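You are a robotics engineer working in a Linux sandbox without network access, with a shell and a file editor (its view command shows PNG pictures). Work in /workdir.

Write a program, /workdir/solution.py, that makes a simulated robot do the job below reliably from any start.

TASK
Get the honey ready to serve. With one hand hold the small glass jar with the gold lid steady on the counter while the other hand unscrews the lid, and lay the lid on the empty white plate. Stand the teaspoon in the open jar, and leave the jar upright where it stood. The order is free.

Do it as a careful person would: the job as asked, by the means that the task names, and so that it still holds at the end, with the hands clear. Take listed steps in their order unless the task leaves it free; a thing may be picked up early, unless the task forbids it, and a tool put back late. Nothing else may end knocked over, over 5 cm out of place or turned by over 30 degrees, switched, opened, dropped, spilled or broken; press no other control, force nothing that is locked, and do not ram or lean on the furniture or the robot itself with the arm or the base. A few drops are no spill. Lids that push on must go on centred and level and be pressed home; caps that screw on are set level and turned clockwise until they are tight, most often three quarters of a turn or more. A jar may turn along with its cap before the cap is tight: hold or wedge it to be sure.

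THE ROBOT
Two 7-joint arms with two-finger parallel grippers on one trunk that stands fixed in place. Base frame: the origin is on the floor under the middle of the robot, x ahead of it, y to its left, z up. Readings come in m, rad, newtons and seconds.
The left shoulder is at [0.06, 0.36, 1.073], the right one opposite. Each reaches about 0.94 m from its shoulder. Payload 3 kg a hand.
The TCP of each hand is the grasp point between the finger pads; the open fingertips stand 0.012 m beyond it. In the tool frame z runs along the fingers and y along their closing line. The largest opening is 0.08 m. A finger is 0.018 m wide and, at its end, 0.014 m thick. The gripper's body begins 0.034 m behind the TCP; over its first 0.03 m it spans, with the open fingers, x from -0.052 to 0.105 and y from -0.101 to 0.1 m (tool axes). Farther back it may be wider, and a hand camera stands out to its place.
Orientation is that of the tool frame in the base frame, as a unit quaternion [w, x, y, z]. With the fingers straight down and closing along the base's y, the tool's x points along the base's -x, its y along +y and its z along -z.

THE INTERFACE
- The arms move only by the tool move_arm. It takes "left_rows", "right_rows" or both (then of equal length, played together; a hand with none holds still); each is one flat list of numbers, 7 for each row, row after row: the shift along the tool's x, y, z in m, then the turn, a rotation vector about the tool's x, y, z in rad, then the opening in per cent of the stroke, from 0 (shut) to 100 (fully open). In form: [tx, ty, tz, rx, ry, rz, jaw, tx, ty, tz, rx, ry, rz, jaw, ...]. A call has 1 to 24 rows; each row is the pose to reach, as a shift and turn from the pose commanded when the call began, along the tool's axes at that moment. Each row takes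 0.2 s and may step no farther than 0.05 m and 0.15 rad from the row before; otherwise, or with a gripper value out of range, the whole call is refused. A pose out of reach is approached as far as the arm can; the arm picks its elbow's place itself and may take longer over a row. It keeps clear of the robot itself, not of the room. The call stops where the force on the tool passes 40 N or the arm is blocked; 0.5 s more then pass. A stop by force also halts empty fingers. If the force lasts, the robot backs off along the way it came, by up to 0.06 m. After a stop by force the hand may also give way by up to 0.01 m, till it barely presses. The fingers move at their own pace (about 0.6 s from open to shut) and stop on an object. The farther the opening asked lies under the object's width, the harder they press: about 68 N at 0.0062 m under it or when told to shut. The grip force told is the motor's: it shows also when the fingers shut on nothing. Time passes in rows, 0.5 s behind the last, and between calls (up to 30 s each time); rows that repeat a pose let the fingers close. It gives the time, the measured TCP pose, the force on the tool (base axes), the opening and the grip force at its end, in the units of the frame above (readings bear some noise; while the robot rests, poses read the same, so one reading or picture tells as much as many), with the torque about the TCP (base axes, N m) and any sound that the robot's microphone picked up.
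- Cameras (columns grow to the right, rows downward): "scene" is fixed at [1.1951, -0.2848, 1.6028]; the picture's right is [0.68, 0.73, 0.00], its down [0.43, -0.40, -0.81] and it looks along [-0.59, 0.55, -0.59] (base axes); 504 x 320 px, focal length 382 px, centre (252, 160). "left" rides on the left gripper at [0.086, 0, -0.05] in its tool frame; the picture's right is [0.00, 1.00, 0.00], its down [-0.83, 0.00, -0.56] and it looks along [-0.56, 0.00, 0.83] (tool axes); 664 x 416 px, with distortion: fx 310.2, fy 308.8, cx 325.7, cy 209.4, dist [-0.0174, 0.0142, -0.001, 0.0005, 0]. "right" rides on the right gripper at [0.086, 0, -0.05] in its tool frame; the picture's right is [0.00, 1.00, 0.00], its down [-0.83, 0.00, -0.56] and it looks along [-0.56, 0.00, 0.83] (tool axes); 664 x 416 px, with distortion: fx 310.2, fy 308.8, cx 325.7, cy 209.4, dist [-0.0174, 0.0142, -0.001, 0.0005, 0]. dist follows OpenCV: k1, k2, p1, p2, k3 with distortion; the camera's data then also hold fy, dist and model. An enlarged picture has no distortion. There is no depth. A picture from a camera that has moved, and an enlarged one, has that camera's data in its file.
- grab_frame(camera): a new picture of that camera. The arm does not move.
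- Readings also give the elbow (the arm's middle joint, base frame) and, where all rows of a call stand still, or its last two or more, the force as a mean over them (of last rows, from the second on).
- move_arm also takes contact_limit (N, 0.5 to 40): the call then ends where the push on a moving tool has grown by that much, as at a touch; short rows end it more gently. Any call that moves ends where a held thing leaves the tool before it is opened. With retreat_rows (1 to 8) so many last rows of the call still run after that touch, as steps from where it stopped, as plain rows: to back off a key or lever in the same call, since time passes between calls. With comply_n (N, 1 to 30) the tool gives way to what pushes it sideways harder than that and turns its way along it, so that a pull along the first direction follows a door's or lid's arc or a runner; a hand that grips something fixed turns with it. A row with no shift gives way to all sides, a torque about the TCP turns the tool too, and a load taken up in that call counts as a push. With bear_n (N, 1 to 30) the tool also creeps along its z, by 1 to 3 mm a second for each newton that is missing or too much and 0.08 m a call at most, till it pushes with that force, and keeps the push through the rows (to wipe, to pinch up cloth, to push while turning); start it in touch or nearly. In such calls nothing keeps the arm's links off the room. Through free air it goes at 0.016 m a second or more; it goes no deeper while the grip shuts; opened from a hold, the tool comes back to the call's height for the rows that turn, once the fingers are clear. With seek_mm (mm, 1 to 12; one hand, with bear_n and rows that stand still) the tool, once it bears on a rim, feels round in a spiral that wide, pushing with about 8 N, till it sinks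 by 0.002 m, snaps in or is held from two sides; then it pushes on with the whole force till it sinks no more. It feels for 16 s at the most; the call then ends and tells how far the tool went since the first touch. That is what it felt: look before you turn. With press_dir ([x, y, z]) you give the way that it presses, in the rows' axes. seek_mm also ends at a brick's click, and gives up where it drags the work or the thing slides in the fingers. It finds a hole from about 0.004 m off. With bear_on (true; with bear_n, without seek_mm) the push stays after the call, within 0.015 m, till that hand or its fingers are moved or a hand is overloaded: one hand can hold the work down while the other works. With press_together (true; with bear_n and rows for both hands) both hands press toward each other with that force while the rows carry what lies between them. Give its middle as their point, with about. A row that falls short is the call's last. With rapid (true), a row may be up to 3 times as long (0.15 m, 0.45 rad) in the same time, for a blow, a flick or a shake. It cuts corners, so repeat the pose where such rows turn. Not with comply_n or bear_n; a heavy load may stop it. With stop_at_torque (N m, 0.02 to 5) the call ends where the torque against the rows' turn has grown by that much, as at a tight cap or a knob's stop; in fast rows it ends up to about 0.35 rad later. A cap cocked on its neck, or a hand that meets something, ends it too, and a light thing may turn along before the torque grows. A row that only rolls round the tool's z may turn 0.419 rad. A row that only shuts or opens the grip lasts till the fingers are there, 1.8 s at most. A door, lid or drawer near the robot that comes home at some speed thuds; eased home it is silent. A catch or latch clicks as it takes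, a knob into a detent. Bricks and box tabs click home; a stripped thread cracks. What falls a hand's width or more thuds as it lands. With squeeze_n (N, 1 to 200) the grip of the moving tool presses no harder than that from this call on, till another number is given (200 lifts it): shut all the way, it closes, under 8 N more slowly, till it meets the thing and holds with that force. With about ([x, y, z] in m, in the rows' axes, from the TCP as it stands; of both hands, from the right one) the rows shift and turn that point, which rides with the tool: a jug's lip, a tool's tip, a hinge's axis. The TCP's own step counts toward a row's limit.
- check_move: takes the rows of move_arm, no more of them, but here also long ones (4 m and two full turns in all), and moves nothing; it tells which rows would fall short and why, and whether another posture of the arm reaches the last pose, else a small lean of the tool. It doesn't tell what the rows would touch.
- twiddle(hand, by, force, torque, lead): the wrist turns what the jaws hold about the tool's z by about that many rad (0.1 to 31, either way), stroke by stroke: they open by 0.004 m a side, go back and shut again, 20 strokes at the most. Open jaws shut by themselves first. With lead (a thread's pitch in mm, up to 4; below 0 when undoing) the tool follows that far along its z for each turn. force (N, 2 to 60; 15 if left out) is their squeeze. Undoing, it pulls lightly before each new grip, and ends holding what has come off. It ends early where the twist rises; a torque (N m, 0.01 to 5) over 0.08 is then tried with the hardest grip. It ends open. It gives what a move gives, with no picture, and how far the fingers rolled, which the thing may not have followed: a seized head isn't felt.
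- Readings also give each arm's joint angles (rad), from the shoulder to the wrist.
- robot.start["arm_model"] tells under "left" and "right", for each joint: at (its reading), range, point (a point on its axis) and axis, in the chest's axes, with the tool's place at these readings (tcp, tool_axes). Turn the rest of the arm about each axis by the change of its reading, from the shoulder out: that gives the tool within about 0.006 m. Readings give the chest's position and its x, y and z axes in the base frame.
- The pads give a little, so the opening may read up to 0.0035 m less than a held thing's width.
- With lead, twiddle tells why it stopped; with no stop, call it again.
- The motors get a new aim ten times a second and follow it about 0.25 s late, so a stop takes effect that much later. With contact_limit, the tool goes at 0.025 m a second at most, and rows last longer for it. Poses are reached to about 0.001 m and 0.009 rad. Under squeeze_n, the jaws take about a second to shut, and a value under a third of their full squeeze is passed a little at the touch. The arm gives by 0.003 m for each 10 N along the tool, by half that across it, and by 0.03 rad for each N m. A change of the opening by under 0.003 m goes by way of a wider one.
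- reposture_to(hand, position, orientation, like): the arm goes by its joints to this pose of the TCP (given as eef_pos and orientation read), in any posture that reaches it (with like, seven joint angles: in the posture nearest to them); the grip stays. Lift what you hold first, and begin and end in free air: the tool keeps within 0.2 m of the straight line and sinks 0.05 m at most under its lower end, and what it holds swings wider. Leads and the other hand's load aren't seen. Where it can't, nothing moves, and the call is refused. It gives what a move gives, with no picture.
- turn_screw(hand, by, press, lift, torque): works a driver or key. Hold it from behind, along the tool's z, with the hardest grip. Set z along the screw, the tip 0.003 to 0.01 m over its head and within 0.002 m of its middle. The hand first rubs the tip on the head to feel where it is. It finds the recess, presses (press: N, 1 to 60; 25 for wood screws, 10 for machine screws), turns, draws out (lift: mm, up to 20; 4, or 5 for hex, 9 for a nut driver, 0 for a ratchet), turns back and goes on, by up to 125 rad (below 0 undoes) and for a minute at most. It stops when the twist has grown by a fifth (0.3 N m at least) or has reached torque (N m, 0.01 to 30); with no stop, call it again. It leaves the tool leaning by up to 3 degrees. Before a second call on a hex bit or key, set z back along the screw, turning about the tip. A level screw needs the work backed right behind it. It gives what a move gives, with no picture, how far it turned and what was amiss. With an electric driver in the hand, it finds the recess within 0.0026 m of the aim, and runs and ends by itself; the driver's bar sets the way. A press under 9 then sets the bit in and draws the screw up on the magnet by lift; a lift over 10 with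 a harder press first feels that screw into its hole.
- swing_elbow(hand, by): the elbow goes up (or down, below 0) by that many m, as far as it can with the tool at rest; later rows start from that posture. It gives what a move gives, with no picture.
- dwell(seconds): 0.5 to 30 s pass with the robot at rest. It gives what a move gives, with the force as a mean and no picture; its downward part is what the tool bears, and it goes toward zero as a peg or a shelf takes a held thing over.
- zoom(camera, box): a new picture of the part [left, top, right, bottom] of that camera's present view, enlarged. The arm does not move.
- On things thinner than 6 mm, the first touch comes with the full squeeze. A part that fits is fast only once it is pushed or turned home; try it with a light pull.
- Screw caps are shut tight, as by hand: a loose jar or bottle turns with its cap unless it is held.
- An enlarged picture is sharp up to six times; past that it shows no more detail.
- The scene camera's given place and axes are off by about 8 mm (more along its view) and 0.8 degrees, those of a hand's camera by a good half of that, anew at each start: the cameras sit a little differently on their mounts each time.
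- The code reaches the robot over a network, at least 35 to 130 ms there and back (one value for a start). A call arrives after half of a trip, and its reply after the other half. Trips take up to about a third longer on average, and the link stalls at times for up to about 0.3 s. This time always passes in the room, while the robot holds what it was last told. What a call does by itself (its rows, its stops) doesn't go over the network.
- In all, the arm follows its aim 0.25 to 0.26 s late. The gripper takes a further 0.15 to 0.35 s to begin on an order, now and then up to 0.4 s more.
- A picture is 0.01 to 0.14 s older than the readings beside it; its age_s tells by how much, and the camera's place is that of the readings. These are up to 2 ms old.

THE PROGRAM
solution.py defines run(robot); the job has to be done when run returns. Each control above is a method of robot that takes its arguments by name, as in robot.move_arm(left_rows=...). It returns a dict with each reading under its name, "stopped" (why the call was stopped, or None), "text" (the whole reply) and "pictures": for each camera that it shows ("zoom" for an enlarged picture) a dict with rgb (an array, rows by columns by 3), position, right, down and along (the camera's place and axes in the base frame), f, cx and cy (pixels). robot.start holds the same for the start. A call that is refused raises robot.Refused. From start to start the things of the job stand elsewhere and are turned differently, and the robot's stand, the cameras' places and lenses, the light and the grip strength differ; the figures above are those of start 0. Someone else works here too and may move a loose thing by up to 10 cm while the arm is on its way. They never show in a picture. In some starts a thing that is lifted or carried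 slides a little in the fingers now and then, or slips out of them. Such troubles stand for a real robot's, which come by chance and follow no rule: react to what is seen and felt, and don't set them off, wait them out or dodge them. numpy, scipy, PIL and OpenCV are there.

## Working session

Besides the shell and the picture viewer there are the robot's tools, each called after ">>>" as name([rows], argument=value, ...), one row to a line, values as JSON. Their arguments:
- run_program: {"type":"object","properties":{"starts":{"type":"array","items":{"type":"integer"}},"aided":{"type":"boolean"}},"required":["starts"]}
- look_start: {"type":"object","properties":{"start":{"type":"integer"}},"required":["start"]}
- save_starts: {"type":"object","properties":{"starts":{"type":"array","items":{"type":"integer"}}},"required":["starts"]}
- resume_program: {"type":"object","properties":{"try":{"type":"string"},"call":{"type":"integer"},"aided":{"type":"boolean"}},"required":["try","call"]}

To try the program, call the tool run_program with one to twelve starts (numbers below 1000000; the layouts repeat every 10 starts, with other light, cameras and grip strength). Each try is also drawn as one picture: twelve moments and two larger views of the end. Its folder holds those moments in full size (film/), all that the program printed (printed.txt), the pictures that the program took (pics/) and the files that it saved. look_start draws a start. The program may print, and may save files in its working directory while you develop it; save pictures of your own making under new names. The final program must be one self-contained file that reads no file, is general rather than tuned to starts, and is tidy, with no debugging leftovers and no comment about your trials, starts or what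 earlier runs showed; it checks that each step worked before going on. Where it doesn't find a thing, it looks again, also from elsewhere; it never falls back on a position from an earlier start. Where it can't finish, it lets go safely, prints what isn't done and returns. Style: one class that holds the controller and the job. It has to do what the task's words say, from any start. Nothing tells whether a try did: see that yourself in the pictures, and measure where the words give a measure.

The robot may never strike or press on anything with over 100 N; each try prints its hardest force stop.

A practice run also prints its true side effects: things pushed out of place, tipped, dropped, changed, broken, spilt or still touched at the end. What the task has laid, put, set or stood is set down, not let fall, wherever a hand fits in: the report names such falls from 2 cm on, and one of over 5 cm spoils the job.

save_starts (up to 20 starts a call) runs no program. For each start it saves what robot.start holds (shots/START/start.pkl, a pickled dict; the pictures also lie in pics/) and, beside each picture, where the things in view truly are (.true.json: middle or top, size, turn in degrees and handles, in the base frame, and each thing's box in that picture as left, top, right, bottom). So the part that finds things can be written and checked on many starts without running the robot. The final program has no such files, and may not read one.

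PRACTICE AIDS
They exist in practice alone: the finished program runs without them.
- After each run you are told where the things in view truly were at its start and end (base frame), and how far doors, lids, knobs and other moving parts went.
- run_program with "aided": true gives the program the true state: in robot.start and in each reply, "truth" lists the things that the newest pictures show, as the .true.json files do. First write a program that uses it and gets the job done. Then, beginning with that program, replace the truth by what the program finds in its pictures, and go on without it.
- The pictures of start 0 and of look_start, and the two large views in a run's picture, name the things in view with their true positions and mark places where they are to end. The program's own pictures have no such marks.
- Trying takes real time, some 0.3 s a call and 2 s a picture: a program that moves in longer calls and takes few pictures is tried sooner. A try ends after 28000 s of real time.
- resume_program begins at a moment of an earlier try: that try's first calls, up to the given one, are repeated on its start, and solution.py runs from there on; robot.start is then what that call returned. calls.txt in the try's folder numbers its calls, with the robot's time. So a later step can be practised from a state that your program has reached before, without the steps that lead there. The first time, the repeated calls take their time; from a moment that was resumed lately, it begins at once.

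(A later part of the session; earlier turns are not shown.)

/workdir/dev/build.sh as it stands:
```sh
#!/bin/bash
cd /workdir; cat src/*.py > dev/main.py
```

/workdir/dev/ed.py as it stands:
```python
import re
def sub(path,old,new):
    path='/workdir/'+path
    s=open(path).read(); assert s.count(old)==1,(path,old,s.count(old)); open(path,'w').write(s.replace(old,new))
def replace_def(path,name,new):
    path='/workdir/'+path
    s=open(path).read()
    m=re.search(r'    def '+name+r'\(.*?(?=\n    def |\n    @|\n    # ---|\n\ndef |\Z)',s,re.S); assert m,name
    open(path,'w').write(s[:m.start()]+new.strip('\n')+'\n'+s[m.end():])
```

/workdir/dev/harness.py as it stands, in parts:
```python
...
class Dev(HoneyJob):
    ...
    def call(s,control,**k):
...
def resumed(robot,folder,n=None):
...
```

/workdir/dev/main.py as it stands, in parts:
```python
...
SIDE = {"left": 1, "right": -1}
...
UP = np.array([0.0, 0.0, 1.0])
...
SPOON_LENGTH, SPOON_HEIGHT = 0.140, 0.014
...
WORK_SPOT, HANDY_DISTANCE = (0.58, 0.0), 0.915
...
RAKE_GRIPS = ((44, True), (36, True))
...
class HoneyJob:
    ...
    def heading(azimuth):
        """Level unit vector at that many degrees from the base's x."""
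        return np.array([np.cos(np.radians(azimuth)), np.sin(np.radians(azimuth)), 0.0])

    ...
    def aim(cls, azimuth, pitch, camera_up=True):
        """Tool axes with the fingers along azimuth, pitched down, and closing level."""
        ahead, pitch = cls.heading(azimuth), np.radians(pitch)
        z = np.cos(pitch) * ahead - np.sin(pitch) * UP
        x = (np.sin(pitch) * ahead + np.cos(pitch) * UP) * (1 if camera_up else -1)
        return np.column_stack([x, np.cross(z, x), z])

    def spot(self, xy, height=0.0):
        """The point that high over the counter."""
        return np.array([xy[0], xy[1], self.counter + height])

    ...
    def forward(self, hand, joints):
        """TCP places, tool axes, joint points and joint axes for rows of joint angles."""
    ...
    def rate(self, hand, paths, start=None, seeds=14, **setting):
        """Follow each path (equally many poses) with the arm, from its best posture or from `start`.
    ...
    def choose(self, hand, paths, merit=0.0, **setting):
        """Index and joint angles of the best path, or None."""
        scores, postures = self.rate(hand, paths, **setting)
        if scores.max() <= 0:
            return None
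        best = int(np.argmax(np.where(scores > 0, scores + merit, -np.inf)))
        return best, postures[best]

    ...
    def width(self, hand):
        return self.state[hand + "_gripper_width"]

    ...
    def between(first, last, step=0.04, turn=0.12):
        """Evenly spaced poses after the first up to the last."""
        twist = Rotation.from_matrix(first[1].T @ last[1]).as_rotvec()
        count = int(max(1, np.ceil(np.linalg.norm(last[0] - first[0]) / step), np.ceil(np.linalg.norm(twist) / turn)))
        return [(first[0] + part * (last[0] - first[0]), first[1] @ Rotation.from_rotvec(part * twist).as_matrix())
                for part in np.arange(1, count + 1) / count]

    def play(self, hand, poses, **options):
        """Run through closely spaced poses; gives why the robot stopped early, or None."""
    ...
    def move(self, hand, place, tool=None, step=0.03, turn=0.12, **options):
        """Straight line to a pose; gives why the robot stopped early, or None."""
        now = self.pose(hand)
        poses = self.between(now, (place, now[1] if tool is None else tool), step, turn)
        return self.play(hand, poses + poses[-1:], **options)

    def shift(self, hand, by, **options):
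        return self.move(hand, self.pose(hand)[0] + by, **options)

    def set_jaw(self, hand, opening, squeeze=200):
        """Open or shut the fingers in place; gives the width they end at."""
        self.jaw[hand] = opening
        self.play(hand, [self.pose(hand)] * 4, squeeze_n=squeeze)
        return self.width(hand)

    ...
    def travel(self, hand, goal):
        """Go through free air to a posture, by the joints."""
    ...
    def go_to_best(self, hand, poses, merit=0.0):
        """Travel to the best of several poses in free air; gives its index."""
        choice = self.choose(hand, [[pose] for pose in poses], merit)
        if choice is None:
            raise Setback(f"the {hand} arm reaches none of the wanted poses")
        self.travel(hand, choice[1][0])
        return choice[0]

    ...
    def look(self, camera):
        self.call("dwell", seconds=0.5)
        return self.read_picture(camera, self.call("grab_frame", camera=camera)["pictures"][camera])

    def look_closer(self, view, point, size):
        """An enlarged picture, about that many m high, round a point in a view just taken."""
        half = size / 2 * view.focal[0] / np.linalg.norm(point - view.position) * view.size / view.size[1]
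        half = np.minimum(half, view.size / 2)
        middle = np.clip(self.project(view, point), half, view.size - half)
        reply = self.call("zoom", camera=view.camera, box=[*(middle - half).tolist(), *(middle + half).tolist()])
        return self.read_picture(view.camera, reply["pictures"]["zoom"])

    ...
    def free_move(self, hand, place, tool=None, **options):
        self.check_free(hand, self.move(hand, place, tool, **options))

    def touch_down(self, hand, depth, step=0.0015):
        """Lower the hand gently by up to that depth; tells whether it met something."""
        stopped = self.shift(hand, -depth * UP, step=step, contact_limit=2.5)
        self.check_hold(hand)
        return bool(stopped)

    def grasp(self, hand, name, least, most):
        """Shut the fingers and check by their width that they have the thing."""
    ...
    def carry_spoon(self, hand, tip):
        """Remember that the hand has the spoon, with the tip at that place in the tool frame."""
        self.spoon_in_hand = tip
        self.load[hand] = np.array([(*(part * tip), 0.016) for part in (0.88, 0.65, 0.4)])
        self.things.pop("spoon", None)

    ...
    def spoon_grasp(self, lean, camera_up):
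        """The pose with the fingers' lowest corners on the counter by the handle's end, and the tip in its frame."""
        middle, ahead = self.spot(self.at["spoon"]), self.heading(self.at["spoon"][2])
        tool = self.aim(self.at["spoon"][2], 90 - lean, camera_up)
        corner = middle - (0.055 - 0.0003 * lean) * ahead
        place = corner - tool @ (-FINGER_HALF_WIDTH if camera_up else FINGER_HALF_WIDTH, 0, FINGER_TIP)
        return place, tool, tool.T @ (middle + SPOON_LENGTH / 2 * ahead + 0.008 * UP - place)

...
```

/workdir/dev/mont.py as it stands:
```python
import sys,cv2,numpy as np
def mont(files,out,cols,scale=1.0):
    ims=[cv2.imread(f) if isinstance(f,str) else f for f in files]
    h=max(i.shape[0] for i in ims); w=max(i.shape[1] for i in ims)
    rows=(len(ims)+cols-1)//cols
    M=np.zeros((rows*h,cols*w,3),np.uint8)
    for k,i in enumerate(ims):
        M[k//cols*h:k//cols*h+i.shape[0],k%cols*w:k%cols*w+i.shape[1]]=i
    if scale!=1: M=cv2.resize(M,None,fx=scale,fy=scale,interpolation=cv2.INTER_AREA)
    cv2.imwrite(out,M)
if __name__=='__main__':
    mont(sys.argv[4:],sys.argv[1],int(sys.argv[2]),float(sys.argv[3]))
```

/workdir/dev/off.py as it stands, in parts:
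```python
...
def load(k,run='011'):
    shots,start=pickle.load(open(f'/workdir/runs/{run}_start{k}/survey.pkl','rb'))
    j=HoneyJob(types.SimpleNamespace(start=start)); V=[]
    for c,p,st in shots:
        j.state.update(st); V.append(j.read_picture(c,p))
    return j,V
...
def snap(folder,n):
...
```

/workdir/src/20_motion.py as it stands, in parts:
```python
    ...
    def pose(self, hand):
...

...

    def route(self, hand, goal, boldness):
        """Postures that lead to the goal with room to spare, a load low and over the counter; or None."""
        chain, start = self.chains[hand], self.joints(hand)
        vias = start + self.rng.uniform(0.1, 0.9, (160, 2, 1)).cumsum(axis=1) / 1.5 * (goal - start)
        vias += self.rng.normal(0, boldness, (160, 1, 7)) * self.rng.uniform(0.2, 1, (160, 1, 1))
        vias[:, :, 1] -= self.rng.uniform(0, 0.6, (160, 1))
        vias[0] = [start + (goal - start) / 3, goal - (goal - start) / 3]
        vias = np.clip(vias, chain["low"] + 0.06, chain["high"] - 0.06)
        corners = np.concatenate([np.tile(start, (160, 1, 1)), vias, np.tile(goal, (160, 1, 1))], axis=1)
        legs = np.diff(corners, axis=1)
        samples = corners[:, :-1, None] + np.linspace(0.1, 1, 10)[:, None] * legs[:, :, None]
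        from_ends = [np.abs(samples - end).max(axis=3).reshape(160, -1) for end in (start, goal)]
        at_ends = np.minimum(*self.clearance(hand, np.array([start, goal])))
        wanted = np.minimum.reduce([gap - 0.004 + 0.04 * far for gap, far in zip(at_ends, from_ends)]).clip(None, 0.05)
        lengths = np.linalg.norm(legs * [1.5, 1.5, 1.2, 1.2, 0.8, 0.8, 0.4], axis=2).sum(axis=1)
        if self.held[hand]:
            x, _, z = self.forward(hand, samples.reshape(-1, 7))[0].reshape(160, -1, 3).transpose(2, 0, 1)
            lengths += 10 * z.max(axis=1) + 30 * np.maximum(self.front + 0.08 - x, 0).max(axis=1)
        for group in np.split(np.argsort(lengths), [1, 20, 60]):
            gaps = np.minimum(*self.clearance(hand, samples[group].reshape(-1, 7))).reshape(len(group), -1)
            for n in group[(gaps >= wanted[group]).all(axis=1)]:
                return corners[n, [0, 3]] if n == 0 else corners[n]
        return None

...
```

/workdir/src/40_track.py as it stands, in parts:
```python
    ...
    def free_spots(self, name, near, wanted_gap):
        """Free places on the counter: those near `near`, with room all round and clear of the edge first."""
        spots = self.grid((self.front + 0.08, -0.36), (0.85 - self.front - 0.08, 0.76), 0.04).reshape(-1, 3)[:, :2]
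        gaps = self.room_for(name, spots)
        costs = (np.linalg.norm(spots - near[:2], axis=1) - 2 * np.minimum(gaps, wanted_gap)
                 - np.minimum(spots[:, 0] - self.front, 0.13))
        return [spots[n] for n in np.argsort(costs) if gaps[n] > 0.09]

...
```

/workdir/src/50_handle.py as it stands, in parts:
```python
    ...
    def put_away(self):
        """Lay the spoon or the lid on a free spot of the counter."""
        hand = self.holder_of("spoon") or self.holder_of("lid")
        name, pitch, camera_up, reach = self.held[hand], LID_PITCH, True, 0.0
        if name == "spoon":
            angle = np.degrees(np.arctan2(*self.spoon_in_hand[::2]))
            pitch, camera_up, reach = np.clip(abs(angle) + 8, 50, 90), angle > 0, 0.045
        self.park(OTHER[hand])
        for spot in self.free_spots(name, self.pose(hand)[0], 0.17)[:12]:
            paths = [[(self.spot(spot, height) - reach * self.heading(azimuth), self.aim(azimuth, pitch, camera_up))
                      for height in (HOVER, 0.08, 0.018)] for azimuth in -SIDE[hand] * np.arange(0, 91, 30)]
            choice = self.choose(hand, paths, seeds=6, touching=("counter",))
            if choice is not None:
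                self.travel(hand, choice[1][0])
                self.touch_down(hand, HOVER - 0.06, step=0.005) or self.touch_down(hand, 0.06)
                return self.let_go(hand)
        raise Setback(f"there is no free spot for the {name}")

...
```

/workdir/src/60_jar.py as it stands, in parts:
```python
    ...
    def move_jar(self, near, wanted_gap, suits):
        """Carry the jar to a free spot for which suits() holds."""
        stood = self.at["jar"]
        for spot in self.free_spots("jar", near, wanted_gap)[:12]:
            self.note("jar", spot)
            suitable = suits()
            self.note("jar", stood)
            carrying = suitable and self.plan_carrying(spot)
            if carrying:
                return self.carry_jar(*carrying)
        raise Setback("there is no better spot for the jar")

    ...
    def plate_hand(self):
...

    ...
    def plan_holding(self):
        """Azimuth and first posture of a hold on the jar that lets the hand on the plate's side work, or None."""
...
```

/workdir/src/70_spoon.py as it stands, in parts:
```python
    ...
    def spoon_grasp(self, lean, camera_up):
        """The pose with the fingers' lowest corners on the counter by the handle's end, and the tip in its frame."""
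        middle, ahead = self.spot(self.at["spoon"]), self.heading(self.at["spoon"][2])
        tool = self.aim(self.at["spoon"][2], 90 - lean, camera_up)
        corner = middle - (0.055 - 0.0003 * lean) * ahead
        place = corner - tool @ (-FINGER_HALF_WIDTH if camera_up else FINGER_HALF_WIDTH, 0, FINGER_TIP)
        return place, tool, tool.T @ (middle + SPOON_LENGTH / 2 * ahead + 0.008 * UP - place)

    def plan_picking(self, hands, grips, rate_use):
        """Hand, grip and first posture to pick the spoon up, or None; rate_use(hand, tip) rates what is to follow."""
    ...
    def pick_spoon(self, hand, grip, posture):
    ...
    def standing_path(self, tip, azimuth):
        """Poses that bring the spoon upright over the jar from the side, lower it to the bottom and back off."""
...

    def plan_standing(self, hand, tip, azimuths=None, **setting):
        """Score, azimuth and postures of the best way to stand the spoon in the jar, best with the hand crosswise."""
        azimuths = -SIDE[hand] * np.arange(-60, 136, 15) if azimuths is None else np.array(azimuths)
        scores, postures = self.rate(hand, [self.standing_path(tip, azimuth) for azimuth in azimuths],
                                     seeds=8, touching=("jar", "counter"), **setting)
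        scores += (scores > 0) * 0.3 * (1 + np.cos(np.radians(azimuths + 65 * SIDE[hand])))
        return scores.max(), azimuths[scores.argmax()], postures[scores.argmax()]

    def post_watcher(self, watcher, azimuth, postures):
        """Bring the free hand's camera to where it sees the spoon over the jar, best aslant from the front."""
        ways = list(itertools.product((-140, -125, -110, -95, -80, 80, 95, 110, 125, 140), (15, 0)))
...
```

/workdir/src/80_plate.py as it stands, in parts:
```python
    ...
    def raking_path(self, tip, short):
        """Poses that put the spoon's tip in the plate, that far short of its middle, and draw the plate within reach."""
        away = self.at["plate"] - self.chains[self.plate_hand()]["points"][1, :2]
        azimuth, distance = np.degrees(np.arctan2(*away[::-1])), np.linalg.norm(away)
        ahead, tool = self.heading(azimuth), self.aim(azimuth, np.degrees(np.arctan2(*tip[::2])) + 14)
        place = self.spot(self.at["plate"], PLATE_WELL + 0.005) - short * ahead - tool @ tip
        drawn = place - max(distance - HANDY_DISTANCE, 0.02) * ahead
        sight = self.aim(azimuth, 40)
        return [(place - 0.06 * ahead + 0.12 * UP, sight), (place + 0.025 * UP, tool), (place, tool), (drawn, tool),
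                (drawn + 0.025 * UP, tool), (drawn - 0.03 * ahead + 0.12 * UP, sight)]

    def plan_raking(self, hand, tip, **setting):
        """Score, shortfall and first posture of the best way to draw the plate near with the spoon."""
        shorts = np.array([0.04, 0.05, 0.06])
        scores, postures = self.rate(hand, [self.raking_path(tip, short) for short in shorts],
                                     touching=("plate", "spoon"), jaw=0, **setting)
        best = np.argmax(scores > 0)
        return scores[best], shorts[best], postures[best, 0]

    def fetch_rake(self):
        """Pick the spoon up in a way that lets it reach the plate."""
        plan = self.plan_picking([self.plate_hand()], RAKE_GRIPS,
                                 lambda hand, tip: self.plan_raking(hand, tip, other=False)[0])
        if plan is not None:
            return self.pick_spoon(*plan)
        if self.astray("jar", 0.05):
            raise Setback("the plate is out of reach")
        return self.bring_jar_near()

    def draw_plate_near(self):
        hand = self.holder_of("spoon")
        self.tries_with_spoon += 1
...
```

```bash
cd /workdir/dev && python3 - <<'EOF'
from ed import *
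replace_def('src/80_plate.py','fetch_rake','''
    def fetch_rake(self):
        """Pick the spoon up in a way that lets it reach the plate; the jar may have to make room first."""
        def plan_fetching():
            return self.plan_picking([self.plate_hand()], RAKE_GRIPS,
                                     lambda hand, tip: self.plan_raking(hand, tip, other=False)[0])

        plan = plan_fetching()
        if plan is None:
            return self.move_jar(np.array(WORK_SPOT), 0.15, lambda: plan_fetching() and self.plan_holding())
        return self.pick_spoon(*plan)
''')
sub('src/60_jar.py','self.free_spots("jar", near, wanted_gap)[:12]','self.free_spots("jar", near, wanted_gap)[:30]')
sub('src/20_motion.py','''            x, _, z = self.forward(hand, samples.reshape(-1, 7))[0].reshape(160, -1, 3).transpose(2, 0, 1)
            lengths += 10 * z.max(axis=1) + 30 * np.maximum(self.front + 0.08 - x, 0).max(axis=1)
''','''            places, tools, _, _ = self.forward(hand, samples.reshape(-1, 7))
            loads = (places + tools @ self.load[hand][-1, :3]).reshape(160, -1, 3)
            lengths += 20 * loads[..., 2].mean(axis=1) + 15 * self.edge_risk(loads).mean(axis=1)
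''')
sub('src/20_motion.py','''    def route(self, hand, goal, boldness):
''','''    def edge_risk(self, points):
        """0 where a thing that falls stays on the counter, rising to 1 over the counter's edge."""
        return np.maximum(1 - (points[..., 0] - self.front) / (0.06 + 0.8 * (points[..., 2] - self.counter)), 0)

    def route(self, hand, goal, boldness):
''')
replace_def('src/70_spoon.py','plan_standing','''
    def plan_standing(self, hand, tip, azimuths=None, **setting):
        """Score, azimuth and postures of the best way to stand the spoon: crosswise and clear of the counter's edge."""
        azimuths = -SIDE[hand] * np.arange(-60, 136, 15) if azimuths is None else np.array(azimuths)
        paths = [self.standing_path(tip, azimuth) for azimuth in azimuths]
        scores, postures = self.rate(hand, paths, seeds=8, touching=("jar", "counter"), **setting)
        risks = self.edge_risk(np.array([path[0][0] for path in paths]))
        scores += (scores > 0) * (2 + 0.3 * np.cos(np.radians(azimuths + 65 * SIDE[hand])) - 1.5 * risks.clip(0, 1))
        return scores.max(), azimuths[scores.argmax()], postures[scores.argmax()]
''')
sub('src/70_spoon.py','middle + SPOON_LENGTH / 2 * ahead + 0.008 * UP - place','middle + SPOON_LENGTH / 2 * ahead + 0.004 * UP - place')
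sub('src/40_track.py','''                 - np.minimum(spots[:, 0] - self.front, 0.13))''','''                 - 1.5 * np.minimum(spots[:, 0] - self.front, wanted_gap))''')
sub('src/50_handle.py','self.free_spots(name, self.pose(hand)[0], 0.17)[:12]','self.free_spots(name, self.pose(hand)[0], 0.2)[:30]')
sub('src/80_plate.py','np.degrees(np.arctan2(*tip[::2])) + 14','np.degrees(np.arctan2(*tip[::2])) + 15')
sub('src/80_plate.py','PLATE_WELL + 0.005)','PLATE_WELL + 0.002)')
EOF
./build.sh; cat > t24.py <<'EOF'
from off import *
j,views=snap('026_start2',35); print(j.at,j.front)
j.carry_jar=lambda *a:print('carry',a[0],a[1],a[3][-1])
t=time.time(); j.fetch_rake(); print(time.time()-t)
EOF
python3 t24.py
```

```text
{'jar': array([0.8432, 0.1364]), 'plate': array([1.11 , 0.196]), 'spoon': array([  0.674,  -0.068, 308.   ])} 0.52
carry left -60 [0.76 0.08]
4.728627920150757
```

>>> run_program(starts=[2,16], aided=true)

```text
start 2: the program ran to its end; ended at 1592 s after 691 calls; force stops 0; side effects: none; picture: runs/027_start2/film.png
truly, at the start (base frame, m): honey jar middle [0.844, 0.137, 0.973], turned -74.0 degrees; side plate middle [1.112, 0.196, 0.935], turned 111.0 degrees; teaspoon middle [0.677, -0.071, 0.932], turned -54.0 degrees; honey jar top [0.844, 0.137, 0.929], turned -74.0 degrees
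truly, at the end (base frame, m): honey jar middle [0.844, 0.137, 0.973], turned -74.0 degrees; side plate middle [1.112, 0.196, 0.935], turned 111.0 degrees; teaspoon middle [0.72, -0.16, 0.932], turned -1.0 degrees; honey jar top [0.844, 0.137, 0.929], turned -74.0 degrees
Not done: unscrewing the lid; laying the lid on the plate; standing the spoon in the jar; leaving the jar where it stood; a last look at it all.
calls 691 cpu 214 TRUE lid-plate 0.274 h 0.092 tilt 0 | spoon-jar 0.322 h 0.007 | jar tilt 0

start 16: the program ran to its end; ended at 300 s after 159 calls; force stops 0; side effects: none; picture: runs/027_start16/film.png
truly, at the start (base frame, m): honey jar middle [0.57, -0.165, 0.973], turned -2.0 degrees; side plate middle [0.635, 0.213, 0.935], turned -86.0 degrees; teaspoon middle [0.76, -0.077, 0.932], turned 127.0 degrees; honey jar top [0.57, -0.165, 0.929], turned -2.0 degrees; lid middle [0.57, -0.165, 1.017], turned -2.0 degrees
truly, at the end (base frame, m): honey jar middle [0.571, -0.165, 0.973], turned -1.0 degrees; side plate middle [0.635, 0.213, 0.935], turned -86.0 degrees; teaspoon middle [0.563, -0.155, 0.996], turned -45.0 degrees; honey jar top [0.571, -0.165, 0.929], turned -1.0 degrees; lid middle [0.634, 0.212, 0.938], turned -101.0 degrees
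Setback: the spoon has slipped out of the right hand
The honey is ready to serve.
calls 159 cpu 65 TRUE lid-plate 0.001 h 0.013 tilt 0 | spoon-jar 0.013 h 0.071 | jar tilt 0
```

```bash
cd /workdir && sed -n '/== pick_spoon/,$p' runs/027_start2/log.txt | cut -c1-220 | head -64; grep "held_tip\|spoon_in_jar" runs/027_start16/log.txt
```

```text
[57 117s] == pick_spoon ['left', (44, True)] 
[58 120s] reposture_to left {} p [0.7096 0.0021 1.0869] F [0.1, -0.4, 0.7] T [0.01, 0.02, -0.02] w 0.0801 clr [0.177 0.06 ] 
[59 121s] reposture_to left {} p [ 0.6511 -0.038   1.0764] F [0.0, 0.6, 0.1] T [-0.02, 0.03, -0.02] w 0.0801 clr [0.192 0.09 ] 
[61 122s]     find_spoon 1 -> [  0.676  -0.07  307.   ] score 3.74 err mm [-1.  1.]
[62 126s] move_arm left {} p [ 0.6484 -0.0332  0.999 ] F [0.1, 1.3, -0.5] T [-0.03, -0.01, 0.02] w 0.0302 clr [0.11  0.051] 
[63 128s] move_arm left {} p [ 0.6495 -0.0362  0.9645] F [-0.4, 0.3, -0.1] T [-0.01, 0.01, 0.0] w 0.0302 clr [0.075 0.018] 
[64 132s] move_arm left {'contact_limit': 2.5} p [ 0.6508 -0.0369  0.9401] F [0.0, 0.6, 0.5] T [0.01, -0.01, 0.01] w 0.0303 clr [ 0.05 -0.  ] ['stopped in row 19 (left hand): the force on the tool changed by as muc']
[65 137s] move_arm left {'squeeze_n': 6} p [ 0.6507 -0.0367  0.9402] F [0.2, 0.6, 0.0] T [-0.01, 0.01, 0.01] w 0.0076 clr [ 0.048 -0.01 ] 
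[66 138s] move_arm left {'squeeze_n': 60} p [ 0.6507 -0.0367  0.9402] F [0.2, 0.7, 0.2] T [0.03, 0.0, 0.04] w 0.0068 clr [ 0.048 -0.009] 
[67 140s] move_arm left {} p [ 0.6507 -0.0372  1.0005] F [0.2, 0.6, 0.0] T [0.02, 0.01, 0.02] w 0.0068 clr [0.109 0.051] 
[67 140s]    TRUTH teaspoon [ 0.677 -0.072  0.992] -53.0 0
[67 140s] == draw_plate_near [] 
[67 140s] == put_away [] 
[68 142s] reposture_to left {} p [ 0.6745 -0.0308  1.041 ] F [-0.2, 0.0, -1.0] T [0.0, -0.01, -0.01] w 0.0068 clr [0.143 0.063] 
[68 142s]    TRUTH teaspoon [ 0.703 -0.063  1.033] -50.0 3
[69 143s] reposture_to left {} p [ 0.6789 -0.0423  1.0488] F [-0.4, 0.3, 0.1] T [0.01, -0.01, 0.0] w 0.0068 clr [0.156 0.068] 
[69 143s]    TRUTH teaspoon [ 0.707 -0.075  1.04 ] -50.0 4
[70 144s] reposture_to left {} p [ 0.697  -0.1213  1.0848] F [-0.9, -1.1, -0.8] T [0.01, 0.01, 0.0] w 0.0068 clr [0.174 0.104] 
[70 144s]    TRUTH teaspoon [ 0.718 -0.158  1.074] -60.0 4
[71 149s] move_arm left {'contact_limit': 2.5} p [ 0.6971 -0.1202  0.9846] F [-0.2, -0.6, -0.7] T [-0.02, 0.05, -0.03] w 0.0068 clr [0.106 0.028] 
[71 149s]    TRUTH teaspoon [ 0.718 -0.157  0.973] -60.0 4
[72 154s] move_arm left {'contact_limit': 2.5} p [ 0.6974 -0.1219  0.9489] F [-0.2, -0.2, -0.5] T [0.06, 0.0, 0.0] w 0.0068 clr [ 0.074 -0.007] 
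[72 154s]    TRUTH teaspoon [ 0.719 -0.159  0.938] -60.0 4
[73 157s] move_arm left {'contact_limit': 2.5} p [ 0.6966 -0.1209  0.94  ] F [0.8, -0.3, 1.2] T [-0.02, -0.01, -0.01] w 0.0068 clr [ 0.064 -0.016] ['stopped in row 8 (left hand): the force on the tool changed by as much'
[73 157s]    TRUTH teaspoon [ 0.718 -0.158  0.932] -60.0 0
[74 158s] move_arm left {'squeeze_n': 200} p [ 0.6974 -0.1209  0.9401] F [-0.4, 0.1, -0.5] T [-0.01, -0.04, 0.01] w 0.0251 clr [0.064 0.005] 
[75 160s] move_arm left {} p [ 0.6721 -0.0798  0.9981] F [0.0, 0.0, 0.0] T [-0.01, -0.05, 0.01] w 0.0251 clr [0.12  0.036] 
[76 162s] move_arm left {} p [ 0.6729 -0.0779  1.0824] F [-0.5, 0.5, -0.2] T [-0.01, 0.01, -0.02] w 0.0251 clr [0.176 0.095] 
[77 164s] move_arm left {'squeeze_n': 200} p [ 0.6732 -0.0778  1.083 ] F [0.1, -0.5, -0.1] T [0.01, 0.0, -0.01] w 0.0801 clr [0.176 0.095] 
[77 164s] == locate [] ['spoon']
[78 167s] reposture_to left {} p [0.6477 0.2318 1.1179] F [0.5, 0.0, -0.9] T [0.01, 0.0, -0.02] w 0.0801 clr [0.235 0.179] 
[79 170s] reposture_to left {} p [0.4203 0.42   1.2641] F [0.2, 0.3, 0.1] T [-0.04, 0.03, 0.0] w 0.0801 clr [0.233 0.272] 
[80 173s] reposture_to right {} p [ 0.5859 -0.3178  1.2325] F [0.1, -1.2, 0.3] T [0.04, 0.02, 0.0] w 0.0801 clr [0.241 0.289] 
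[81 175s] reposture_to right {} p [ 0.7185 -0.2028  1.155 ] F [-0.2, 0.0, 0.1] T [-0.01, 0.02, 0.02] w 0.0801 clr [0.215 0.22 ] 
[83 176s]     find_spoon 1 -> [  0.7192  -0.1599 300.    ] score 3.2 err mm [ 1.2 -1.9]
[83 176s] == fetch_rake [] 
[83 176s] == pick_spoon ['left', (44, True)] 
[84 182s] reposture_to right {} p [ 0.5859 -0.3202  1.233 ] F [0.2, -0.1, -0.3] T [0.01, -0.04, 0.0] w 0.0801 clr [0.241 0.288] 
[85 184s] reposture_to right {} p [ 0.42   -0.4204  1.2639] F [0.3, -0.2, 0.1] T [0.03, 0.0, -0.03] w 0.0801 clr [0.233 0.28 ] 
[86 186s] reposture_to left {} p [0.6009 0.2894 1.1738] F [0.8, -0.1, 0.7] T [-0.03, -0.01, -0.01] w 0.0801 clr [0.239 0.235] 
[87 188s] reposture_to left {} p [0.6822 0.0579 1.0801] F [-0.6, -0.2, 1.1] T [0.02, -0.04, 0.01] w 0.0801 clr [0.182 0.084] 
[88 190s] reposture_to left {} p [ 0.7004 -0.1271  1.0762] F [0.5, 0.5, -0.6] T [-0.03, 0.02, -0.02] w 0.0801 clr [0.152 0.105] 
[90 191s]     find_spoon 1 -> [  0.7192  -0.1599 301.    ] score 3.63 err mm [ 1.2 -1.9]
[91 196s] move_arm left {} p [ 0.697  -0.1215  1.    ] F [0.2, -0.3, 0.0] T [0.01, 0.01, 0.04] w 0.0296 clr [0.104 0.048] 
[92 197s] move_arm left {} p [ 0.6973 -0.1232  0.964 ] F [-0.4, 0.6, 0.5] T [0.01, 0.0, -0.02] w 0.0296 clr [0.067 0.017] 
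[93 201s] move_arm left {'contact_limit': 2.5} p [ 0.6961 -0.1234  0.9403] F [1.4, 0.7, 0.5] T [0.01, 0.04, -0.01] w 0.0296 clr [ 0.041 -0.001] ['stopped in row 18 (left hand): the force on the tool changed by as muc']
[94 204s] move_arm left {'squeeze_n': 6} p [ 0.6958 -0.1235  0.9403] F [0.6, 0.1, -0.1] T [0.0, -0.04, -0.01] w 0.008 clr [ 0.042 -0.009] 
[95 206s] move_arm left {'squeeze_n': 60} p [ 0.6958 -0.1235  0.9403] F [-0.2, -0.6, -0.3] T [-0.02, 0.02, 0.05] w 0.0069 clr [ 0.041 -0.01 ] 
[96 208s] move_arm left {} p [ 0.6966 -0.1233  1.0004] F [0.4, -0.3, -0.1] T [0.01, 0.02, -0.01] w 0.0069 clr [0.105 0.049] 
[96 208s]    TRUTH teaspoon [ 0.718 -0.158  0.992] -59.0 1
[96 208s] == draw_plate_near [] 
[96 208s] == put_away [] 
[97 209s] reposture_to left {} p [ 0.6972 -0.1212  1.0842] F [-1.1, -0.3, -1.5] T [0.03, 0.0, 0.01] w 0.0069 clr [0.156 0.104] 
[97 209s]    TRUTH teaspoon [ 0.718 -0.156  1.073] -59.0 4
[98 214s] move_arm left {'contact_limit': 2.5} p [ 0.6973 -0.121   0.9853] F [-0.8, -0.2, -0.8] T [0.0, -0.03, 0.0] w 0.0069 clr [0.105 0.029] 
[98 214s]    TRUTH teaspoon [ 0.718 -0.156  0.974] -60.0 4
[99 219s] move_arm left {'contact_limit': 2.5} p [ 0.6979 -0.1201  0.9483] F [0.0, 0.2, -0.6] T [0.01, 0.02, 0.05] w 0.0069 clr [ 0.068 -0.007] 
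[99 219s]    TRUTH teaspoon [ 0.719 -0.155  0.938] -60.0 4
[100 222s] move_arm left {'contact_limit': 2.5} p [ 0.6974 -0.121   0.9403] F [0.3, -0.9, 1.0] T [-0.07, -0.07, 0.08] w 0.0069 clr [ 0.059 -0.016] ['stopped in row 8 (left hand): the force on the tool changed by as much'
[100 222s]    TRUTH teaspoon [ 0.718 -0.156  0.932] -60.0 0
[101 223s] move_arm left {'squeeze_n': 200} p [ 0.6965 -0.1205  0.9403] F [0.3, -0.6, 0.2] T [-0.01, -0.01, -0.01] w 0.0249 clr [0.061 0.005] 
[102 225s] move_arm left {} p [ 0.6734 -0.079   0.997 ] F [0.6, -0.9, 0.3] T [-0.01, -0.01, 0.01] w 0.0249 clr [0.117 0.034] 
[103 227s] move_arm left {} p [ 0.6723 -0.0784  1.085 ] F [-0.5, -0.2, -0.4] T [0.02, 0.01, -0.01] w 0.0249 clr [0.17  0.097] 
[104 229s] move_arm left {'squeeze_n': 200} p [ 0.6725 -0.0786  1.0844] F [0.6, 0.0, 0.1] T [0.0, 0.0, -0.02] w 0.0797 clr [0.17  0.096] 
[130 257s]     held_tip expected (75.3, 0.1156) found (76.4, 0.1155) true centre (71.7, 0.0466) y -0.0002 score 0.97
[145 284s]     spoon_in_jar True [0.087 0.01  0.044]
```

```bash
cd /workdir/dev && python3 - <<'EOF'
from ed import *
sub('src/80_plate.py','touching=("plate", "spoon"), jaw=0','touching=("plate", "spoon", "counter"), jaw=0')
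EOF
./build.sh; cat > ../solution.py <<'EOF'
import sys; sys.path.insert(0,'/workdir/dev')
from harness import *
def run(robot):
    j=resumed(robot,'027_start2',67); h='left'
    score,short,q=j.plan_raking(h,j.spoon_in_hand); print(score,short)
    j.travel(h,q); j.sight('plate',j.look(h))
    _,above,place,drawn,_,sight=j.raking_path(j.spoon_in_hand,short)
    def st(tag):
        r=j.call('dwell',seconds=1.0); c,yaw,tilt=j.T['teaspoon']; p,t=j.pose(h); v=t.T@(c-p)
        print(tag,p,'F',r[h+'_ft_force'],'ang %.1f'%np.degrees(np.arctan2(v[0],v[2])),'w',j.width(h),'plate',j.T['side plate'])
    j.free_move(h,*above,step=0.02); st('above')
    j.shift(h,-0.015*UP); 
    for k in range(10):
        j.shift(h,-0.002*UP); st('down')
    j.look('scene'); j.look(h)
    d=drawn[0]-place[0]; d/=np.linalg.norm(d)
    for k in range(8):
        j.shift(h,0.008*d,step=0.003); st('drag')
    j.look('scene'); j.look(h)
EOF
```

```text
(no output)
```

>>> resume_program(try="027_start2", call=67, aided=true)

```text
start 2: the program ran to its end; ended at 203 s after 52 calls; force stops 0; side effects: teaspoon is still touched; picture: runs/028_start2/film.png
truly, at the start (base frame, m): honey jar middle [0.844, 0.137, 0.973], turned -74.0 degrees; side plate middle [1.112, 0.196, 0.935], turned 111.0 degrees; teaspoon middle [0.677, -0.071, 0.932], turned -54.0 degrees; honey jar top [0.844, 0.137, 0.929], turned -74.0 degrees
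truly, at the end (base frame, m): honey jar middle [0.799, 0.042, 0.973], turned -74.0 degrees; side plate middle [1.112, 0.196, 0.935], turned 111.0 degrees; teaspoon middle [0.921, 0.227, 0.949], turned -9.0 degrees; honey jar top [0.799, 0.042, 0.929], turned -74.0 degrees; middle unit top drawer middle [0.795, 0.207, 0.77], slid to 0.0 (shut 0.0, open 0.48); lid middle [0.799, 0.042, 1.017], turned -74.0 degrees
truly, parts that move: middle unit top drawer slides from 0 (shut) to 480 (open) mm: 0 at the start, 0 to 0 on the way, 0 at the end
2.793205342647805 0.06
above [0.9439 0.2222 0.9879] F [-0.1, 0.5, 0.4] ang 35.6 w 0.0069 plate (array([1.112, 0.196, 0.935]), 111.0, 0)
down [0.9427 0.2223 0.9709] F [0.2, 0.3, -0.1] ang 35.7 w 0.0069 plate (array([1.112, 0.196, 0.935]), 111.0, 0)
down [0.944  0.2223 0.9691] F [0.8, -0.3, 0.8] ang 35.1 w 0.0069 plate (array([1.112, 0.196, 0.935]), 111.0, 0)
down [0.9433 0.2225 0.9673] F [1.0, 0.6, 0.9] ang 37.1 w 0.0069 plate (array([1.112, 0.196, 0.935]), 111.0, 0)
down [0.9435 0.2224 0.9655] F [0.9, -0.5, 1.8] ang 38.4 w 0.0069 plate (array([1.112, 0.196, 0.935]), 111.0, 0)
down [0.9436 0.2224 0.9641] F [0.9, -0.4, 0.8] ang 39.0 w 0.0069 plate (array([1.112, 0.196, 0.935]), 111.0, 0)
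down [0.944  0.2215 0.9617] F [1.4, -0.5, 0.1] ang 40.6 w 0.0069 plate (array([1.112, 0.196, 0.935]), 111.0, 0)
down [0.9444 0.2216 0.9596] F [0.6, -0.3, 0.3] ang 42.0 w 0.0069 plate (array([1.112, 0.196, 0.935]), 111.0, 0)
down [0.9447 0.2214 0.9577] F [-0.8, -0.2, 0.5] ang 43.2 w 0.0069 plate (array([1.112, 0.196, 0.935]), 111.0, 0)
down [0.9441 0.2217 0.9552] F [2.1, 0.6, 2.2] ang 45.1 w 0.0068 plate (array([1.112, 0.196, 0.935]), 111.0, 0)
down [0.9433 0.222  0.9528] F [1.3, -0.9, 1.5] ang 47.0 w 0.0068 plate (array([1.112, 0.196, 0.935]), 111.0, 0)
drag [0.936  0.2232 0.953 ] F [0.4, -0.6, 0.6] ang 48.4 w 0.0068 plate (array([1.112, 0.196, 0.935]), 111.0, 0)
drag [0.9276 0.2237 0.9532] F [-0.6, 0.1, 0.1] ang 49.7 w 0.0068 plate (array([1.112, 0.196, 0.935]), 111.0, 0)
drag [0.9209 0.2251 0.9528] F [-0.3, -0.5, 0.7] ang 49.0 w 0.0068 plate (array([1.112, 0.196, 0.935]), 111.0, 0)
drag [0.9119 0.2268 0.9528] F [0.4, -0.7, 0.8] ang 49.0 w 0.0068 plate (array([1.112, 0.196, 0.935]), 111.0, 0)
drag [0.9046 0.2279 0.9524] F [0.4, 0.3, -0.4] ang 49.6 w 0.0068 plate (array([1.112, 0.196, 0.935]), 111.0, 0)
drag [0.8966 0.2298 0.9527] F [0.1, -0.8, -0.2] ang 49.2 w 0.0068 plate (array([1.112, 0.196, 0.935]), 111.0, 0)
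drag [0.8892 0.2312 0.9525] F [0.0, 0.4, 0.2] ang 49.3 w 0.0068 plate (array([1.112, 0.196, 0.935]), 111.0, 0)
drag [0.8805 0.2329 0.9536] F [-0.5, -0.7, 0.6] ang 49.3 w 0.0068 plate (array([1.112, 0.196, 0.935]), 111.0, 0)
```

```bash
cd /workdir/dev && cat > ../solution.py <<'EOF'
import sys; sys.path.insert(0,'/workdir/dev')
from harness import *
def run(robot):
    j=resumed(robot,'027_start2',57); h='left'
    real=j.at['spoon'].copy()
    _,grip,q=j.plan_picking([h],RAKE_GRIPS[:1],lambda *a:1); j.travel(h,q); j.sight('spoon',j.look(h))
    place,tool,tip=j.spoon_grasp(44,True); sh=0.02*j.heading(j.at['spoon'][2]); place=place+sh; tip=tip-tool.T@sh
    j.jaw[h]=0.03; j.move(h,place+0.06*UP,tool); j.move(h,place+0.02*UP,tool); j.touch_down(h,0.03); j.shift(h,0.002*UP)
    j.set_jaw(h,0,6); j.grasp(h,'spoon',0.001,0.012); j.carry_spoon(h,tip); j.shift(h,0.06*UP,step=0.012)
    away=j.at['plate']-j.chains[h]['points'][1,:2]; az=np.degrees(np.arctan2(*away[::-1])); a=j.heading(az); tool=j.aim(az,46)
    place=j.spot(j.chains[h]['points'][1,:2],0.04)+0.922*a
    j.go_to_best(h,[(place-0.05*a+0.1*UP,tool)]); j.move(h,place+0.02*UP,tool); j.move(h,place,tool)
    print('n',j.n)
    def st(tag):
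        r=j.call('dwell',seconds=2.0); c,yaw,tilt=j.T['teaspoon']; p,t=j.pose(h); v=t.T@(c-p)
        print(tag,p,'F',r[h+'_ft_force'],'spoon',c,tilt,'w',j.width(h),'plate',j.T['side plate'])
    st('above')
    j.touch_down(h,0.03); st('touch')
    for n in (3,5,8,12):
        p,t=j.pose(h); j.play(h,[(p,t)]*8,bear_n=n,press_dir=(-t.T@UP).tolist(),bear_on=True); st('press %d'%n)
        j.look_closer(j.look('scene'),j.spot((1.0,0.21)),0.25)
        p,t=j.pose(h); print(j.play(h,j.between((p,t),(p-0.012*a,t),0.002),bear_n=n,press_dir=(-t.T@UP).tolist(),bear_on=True)); st('drag')
        if j.T['side plate'][0][0]>1.109: j.shift(h,0.015*UP); j.move(h,place,tool); j.touch_down(h,0.03)
    j.look_closer(j.look('scene'),j.spot((1.0,0.21)),0.25)
EOF
```

```text
(no output)
```

>>> resume_program(try="027_start2", call=57, aided=true)

```text
start 2: the program ran to its end; ended at 204 s after 53 calls; force stops 0; side effects: side plate was pushed out of place; teaspoon is still touched; picture: runs/029_start2/film.png
truly, at the start (base frame, m): honey jar middle [0.844, 0.137, 0.973], turned -74.0 degrees; side plate middle [1.112, 0.196, 0.935], turned 111.0 degrees; teaspoon middle [0.677, -0.071, 0.932], turned -54.0 degrees; honey jar top [0.844, 0.137, 0.929], turned -74.0 degrees
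truly, at the end (base frame, m): honey jar middle [0.799, 0.042, 0.973], turned -74.0 degrees; side plate middle [1.098, 0.199, 0.947], turned 111.0 degrees; teaspoon middle [0.958, 0.22, 0.936], turned -9.0 degrees; honey jar top [0.799, 0.042, 0.929], turned -74.0 degrees; middle unit top drawer middle [0.795, 0.207, 0.77], slid to 0.0 (shut 0.0, open 0.48); lid middle [0.799, 0.042, 1.017], turned -74.0 degrees
truly, parts that move: middle unit top drawer slides from 0 (shut) to 480 (open) mm: 0 at the start, 0 to 0 on the way, 0 at the end
n 73
above [0.9704 0.2182 0.9637] F [-0.3, 0.0, -0.4] spoon [0.992 0.215 0.955] 2 w 0.0062 plate (array([1.112, 0.196, 0.935]), 111.0, 0)
touch [0.9709 0.2183 0.9484] F [-0.9, -0.6, 0.0] spoon [0.992 0.215 0.942] 7 w 0.0062 plate (array([1.112, 0.196, 0.935]), 111.0, 0)
press 3 [0.9709 0.2178 0.9464] F [0.3, -0.5, 3.6] spoon [0.992 0.215 0.941] 9 w 0.0062 plate (array([1.112, 0.196, 0.935]), 111.0, 0)
None
drag [0.9589 0.2191 0.9483] F [0.9, 0.4, 3.0] spoon [0.98  0.216 0.944] 11 w 0.0062 plate (array([1.111, 0.196, 0.935]), 111.0, 0)
press 5 [0.9722 0.2188 0.9463] F [0.5, -0.7, 5.3] spoon [0.993 0.216 0.94 ] 8 w 0.0062 plate (array([1.111, 0.196, 0.935]), 111.0, 0)
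None
drag [0.9605 0.2195 0.9463] F [2.4, 0.1, 4.2] spoon [0.982 0.216 0.94 ] 8 w 0.0062 plate (array([1.105, 0.197, 0.938]), 111.0, 3)
press 8 [0.9601 0.2199 0.9462] F [1.5, -0.8, 7.3] spoon [0.981 0.217 0.94 ] 8 w 0.0062 plate (array([1.105, 0.197, 0.938]), 111.0, 3)
None
drag [0.9485 0.2216 0.9461] F [1.2, -0.4, 7.1] spoon [0.97  0.218 0.94 ] 8 w 0.0062 plate (array([1.101, 0.198, 0.94 ]), 111.0, 6)
press 12 [0.9482 0.2218 0.9437] F [1.8, -1.3, 11.4] spoon [0.969 0.219 0.936] 5 w 0.0062 plate (array([1.099, 0.199, 0.946]), 111.0, 13)
None
drag [0.9367 0.223  0.9432] F [1.3, 0.3, 11.3] spoon [0.958 0.22  0.936] 5 w 0.0062 plate (array([1.098, 0.199, 0.947]), 111.0, 14)
```

```bash
cd /workdir && ls runs/029_start2/pics; python3 dev/mont.py dev/m.png 3 1.1 $(ls runs/029_start2/pics/*zoom*.png)
```

```text
070_left.json
070_left.png
075_left.json
075_left.png
099_scene.json
099_scene.png
100_zoom.json
100_zoom.png
110_scene.json
110_scene.png
111_zoom.json
111_zoom.png
118_scene.json
118_scene.png
119_zoom.json
119_zoom.png
126_scene.json
126_scene.png
127_zoom.json
127_zoom.png
131_scene.json
131_scene.png
132_zoom.json
132_zoom.png
```

View /workdir/dev/m.png

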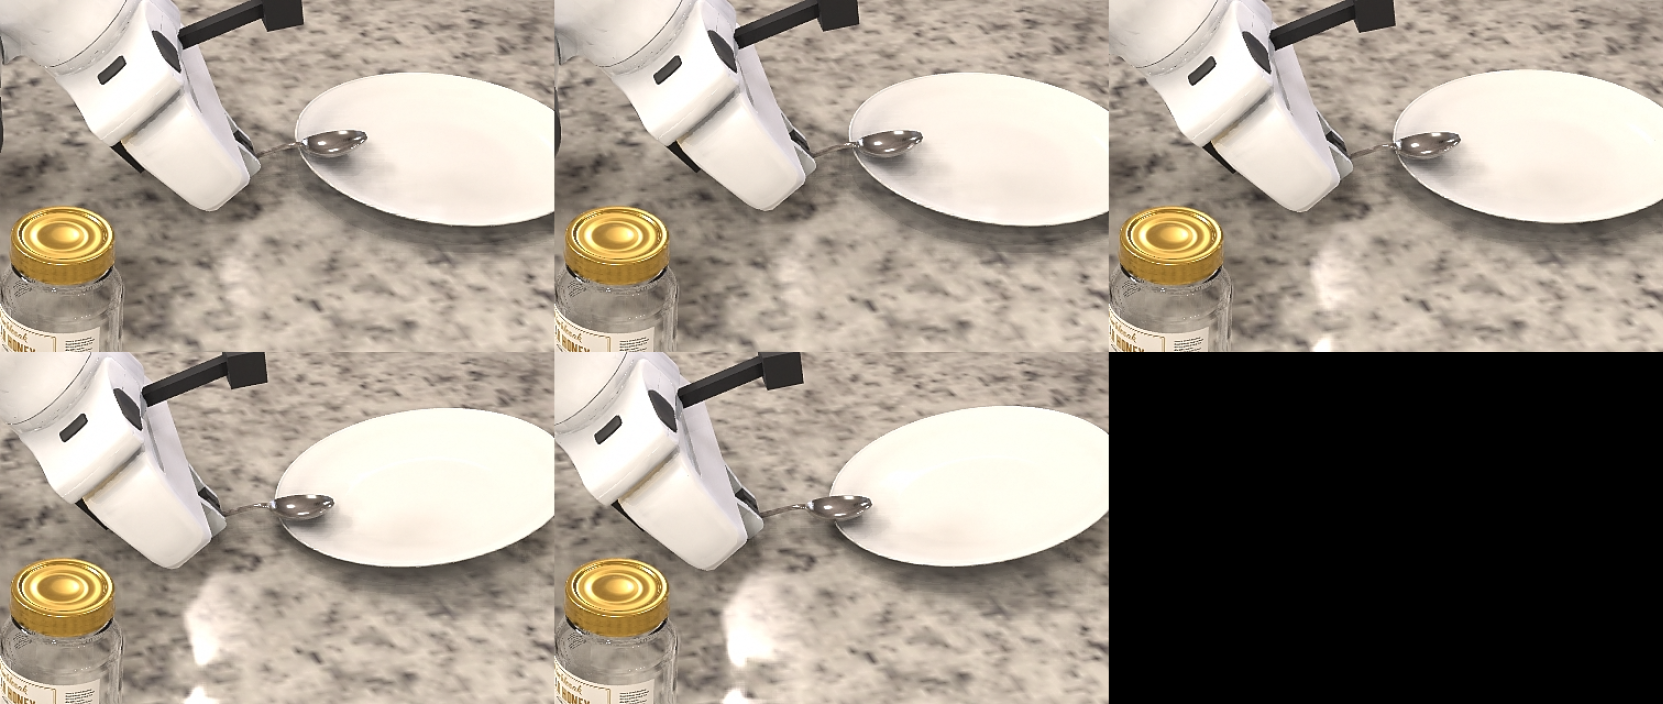

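```bash
cd /workdir/dev && cat > ../solution.py <<'EOF'
import sys; sys.path.insert(0,'/workdir/dev')
from harness import *
def run(robot):
    j=resumed(robot,'027_start2',57); h='left'
    plan=j.plan_picking([h],[(28,False),(20,False),(10,False)],lambda *a:1); print(plan)
    _,grip,q=plan; j.travel(h,q); j.sight('spoon',j.look(h))
    place,tool,tip=j.spoon_grasp(*grip); sh=0.036*j.heading(j.at['spoon'][2]); place=place+sh; tip=tip-tool.T@sh; print('tip',tip)
    j.jaw[h]=0.03; j.move(h,place+0.06*UP,tool); j.move(h,place+0.02*UP,tool); j.touch_down(h,0.03)
    j.set_jaw(h,0,6); j.grasp(h,'spoon',0.001,0.012); j.carry_spoon(h,tip); j.shift(h,0.06*UP,step=0.012)
    away=j.at['plate']-j.chains[h]['points'][1,:2]; az=np.degrees(np.arctan2(*away[::-1])); a=j.heading(az); sh=j.chains[h]['points'][1,:2]
    for pitch in (0,5,10,15,20,25,30):
        ds=np.arange(0.88,0.95,0.003)
        sc,q=j.rate(h,[[(j.spot(sh+d*a[:2],hh),j.aim(az,pitch)) for hh in(0.12,0.062)] for d in ds],touching=('counter','plate'),seeds=24)
        ok=np.flatnonzero(sc>0)
        if len(ok): print(pitch,ds[ok[-1]].round(3),q[ok[-1],0].round(2))
    tool=j.aim(az,10); P=j.spot(sh,0.062)+0.915*a
    path=[(P-0.03*a+0.08*UP,tool),(P+0.05*UP,tool),(P,tool),(P-0.14*a,tool)]
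    ch=j.choose(h,[path],touching=('counter','plate'),seeds=30); print(ch)
    j.travel(h,ch[1][0]); j.move(h,*path[1])
    print('n',j.n)
    def st(tag):
        r=j.call('dwell',seconds=1.0); c,yaw,tilt=j.T['teaspoon']; p,t=j.pose(h); v=t.T@(c-p)
        print(tag,p,'F',r[h+'_ft_force'],'spoon',c,tilt,'w',j.width(h),'plate',j.T['side plate'])
    st('above'); j.look_closer(j.look('scene'),j.spot((1.0,0.21),0.04),0.25)
    for k in range(3):
        j.touch_down(h,0.03); st('touch'); 
        if j.state[h+'_ft_force'][2]>2: break
    j.look_closer(j.look('scene'),j.spot((1.0,0.21),0.04),0.25)
    for k in range(8):
        j.shift(h,-0.015*a,step=0.004); st('drag')
    j.look_closer(j.look('scene'),j.spot((0.9,0.21),0.04),0.25)
EOF
```

```text
(no output)
```

>>> resume_program(try="027_start2", call=57, aided=true)

```text
start 2: the program crashed; ended at 140 s after 10 calls; force stops 0; side effects: teaspoon is still touched; picture: runs/030_start2/film.png
truly, at the start (base frame, m): honey jar middle [0.844, 0.137, 0.973], turned -74.0 degrees; side plate middle [1.112, 0.196, 0.935], turned 111.0 degrees; teaspoon middle [0.677, -0.071, 0.932], turned -54.0 degrees; honey jar top [0.844, 0.137, 0.929], turned -74.0 degrees
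truly, at the end (base frame, m): honey jar middle [0.799, 0.042, 0.973], turned -74.0 degrees; side plate middle [1.112, 0.196, 0.935], turned 111.0 degrees; teaspoon middle [0.675, -0.072, 0.992], turned -53.0 degrees; honey jar top [0.799, 0.042, 0.929], turned -74.0 degrees; lid middle [0.799, 0.042, 1.017], turned -74.0 degrees; middle unit top drawer middle [0.795, 0.207, 0.77], slid to 0.0 (shut 0.0, open 0.48)
truly, parts that move: middle unit top drawer slides from 0 (shut) to 480 (open) mm: 0 at the start, 0 to 0 on the way, 0 at the end
('left', (28, False), array([ 0.5037,  0.3974,  0.0868,  1.5534, -0.0065,  1.1093, -0.3223]))
tip [-0.064   0.      0.0463]
15 0.91 [ 0.1   1.19  0.46  0.74  1.07 -0.26  1.7 ]
20 0.91 [ 0.45  1.14 -0.41  0.83  1.54  0.03  1.99]
25 0.886 [ 0.51  1.   -0.45  1.06  1.53  0.07  1.99]
30 0.937 [ 0.16  1.18 -0.02  0.72  0.04  0.2  -3.16]
None
Traceback (most recent call last):
  File "solution.py", line 19, in run
    j.travel(h,ch[1][0]); j.move(h,*path[1])
               ~~^^^
TypeError: 'NoneType' object is not subscriptable
```

```bash
cd /workdir/dev && cat > ../solution.py <<'EOF'
import sys; sys.path.insert(0,'/workdir/dev')
from harness import *
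def run(robot):
    j=resumed(robot,'027_start2',57); h='left'
    _,grip,q=j.plan_picking([h],RAKE_GRIPS[:1],lambda *a:1); j.travel(h,q); j.sight('spoon',j.look(h))
    place,tool,tip=j.spoon_grasp(44,True); sh=0.02*j.heading(j.at['spoon'][2]); place=place+sh; tip=tip-tool.T@sh
    j.jaw[h]=0.03; j.move(h,place+0.06*UP,tool); j.move(h,place+0.02*UP,tool); j.touch_down(h,0.03); j.shift(h,0.002*UP)
    j.set_jaw(h,0,6); j.grasp(h,'spoon',0.001,0.012); j.carry_spoon(h,tip); j.shift(h,0.06*UP,step=0.012)
    away=j.at['plate']-j.chains[h]['points'][1,:2]; az=np.degrees(np.arctan2(*away[::-1])); a=j.heading(az); tool=j.aim(az,46)
    place=j.spot(j.chains[h]['points'][1,:2],0.04)+0.922*a
    j.go_to_best(h,[(place-0.05*a+0.1*UP,tool)]); j.move(h,place+0.02*UP,tool); j.move(h,place,tool)
    def st(tag):
        r=j.call('dwell',seconds=1.0); c,yaw,tilt=j.T['teaspoon']; p,t=j.pose(h); v=t.T@(c-p)
        print(tag,p,'F',r[h+'_ft_force'],'spoon',c,tilt,'plate',*j.T['side plate'])
    for n in (4,5,6,4.5,3.5):
        j.move(h,place+np.append(j.T['side plate'][0][:2]-[1.112,0.196],0),tool)
        j.touch_down(h,0.03)
        p,t=j.pose(h); j.play(h,[(p,t)]*8,bear_n=n,press_dir=(-t.T@UP).tolist(),bear_on=True); st('press %.1f'%n)
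        for k in range(3):
            p,t=j.pose(h); j.play(h,j.between((p,t),(p-0.012*a,t),0.002),bear_n=n,press_dir=(-t.T@UP).tolist(),bear_on=True); st('  drag')
        j.shift(h,0.02*UP,step=0.003); st('  up')
EOF
```

```text
(no output)
```

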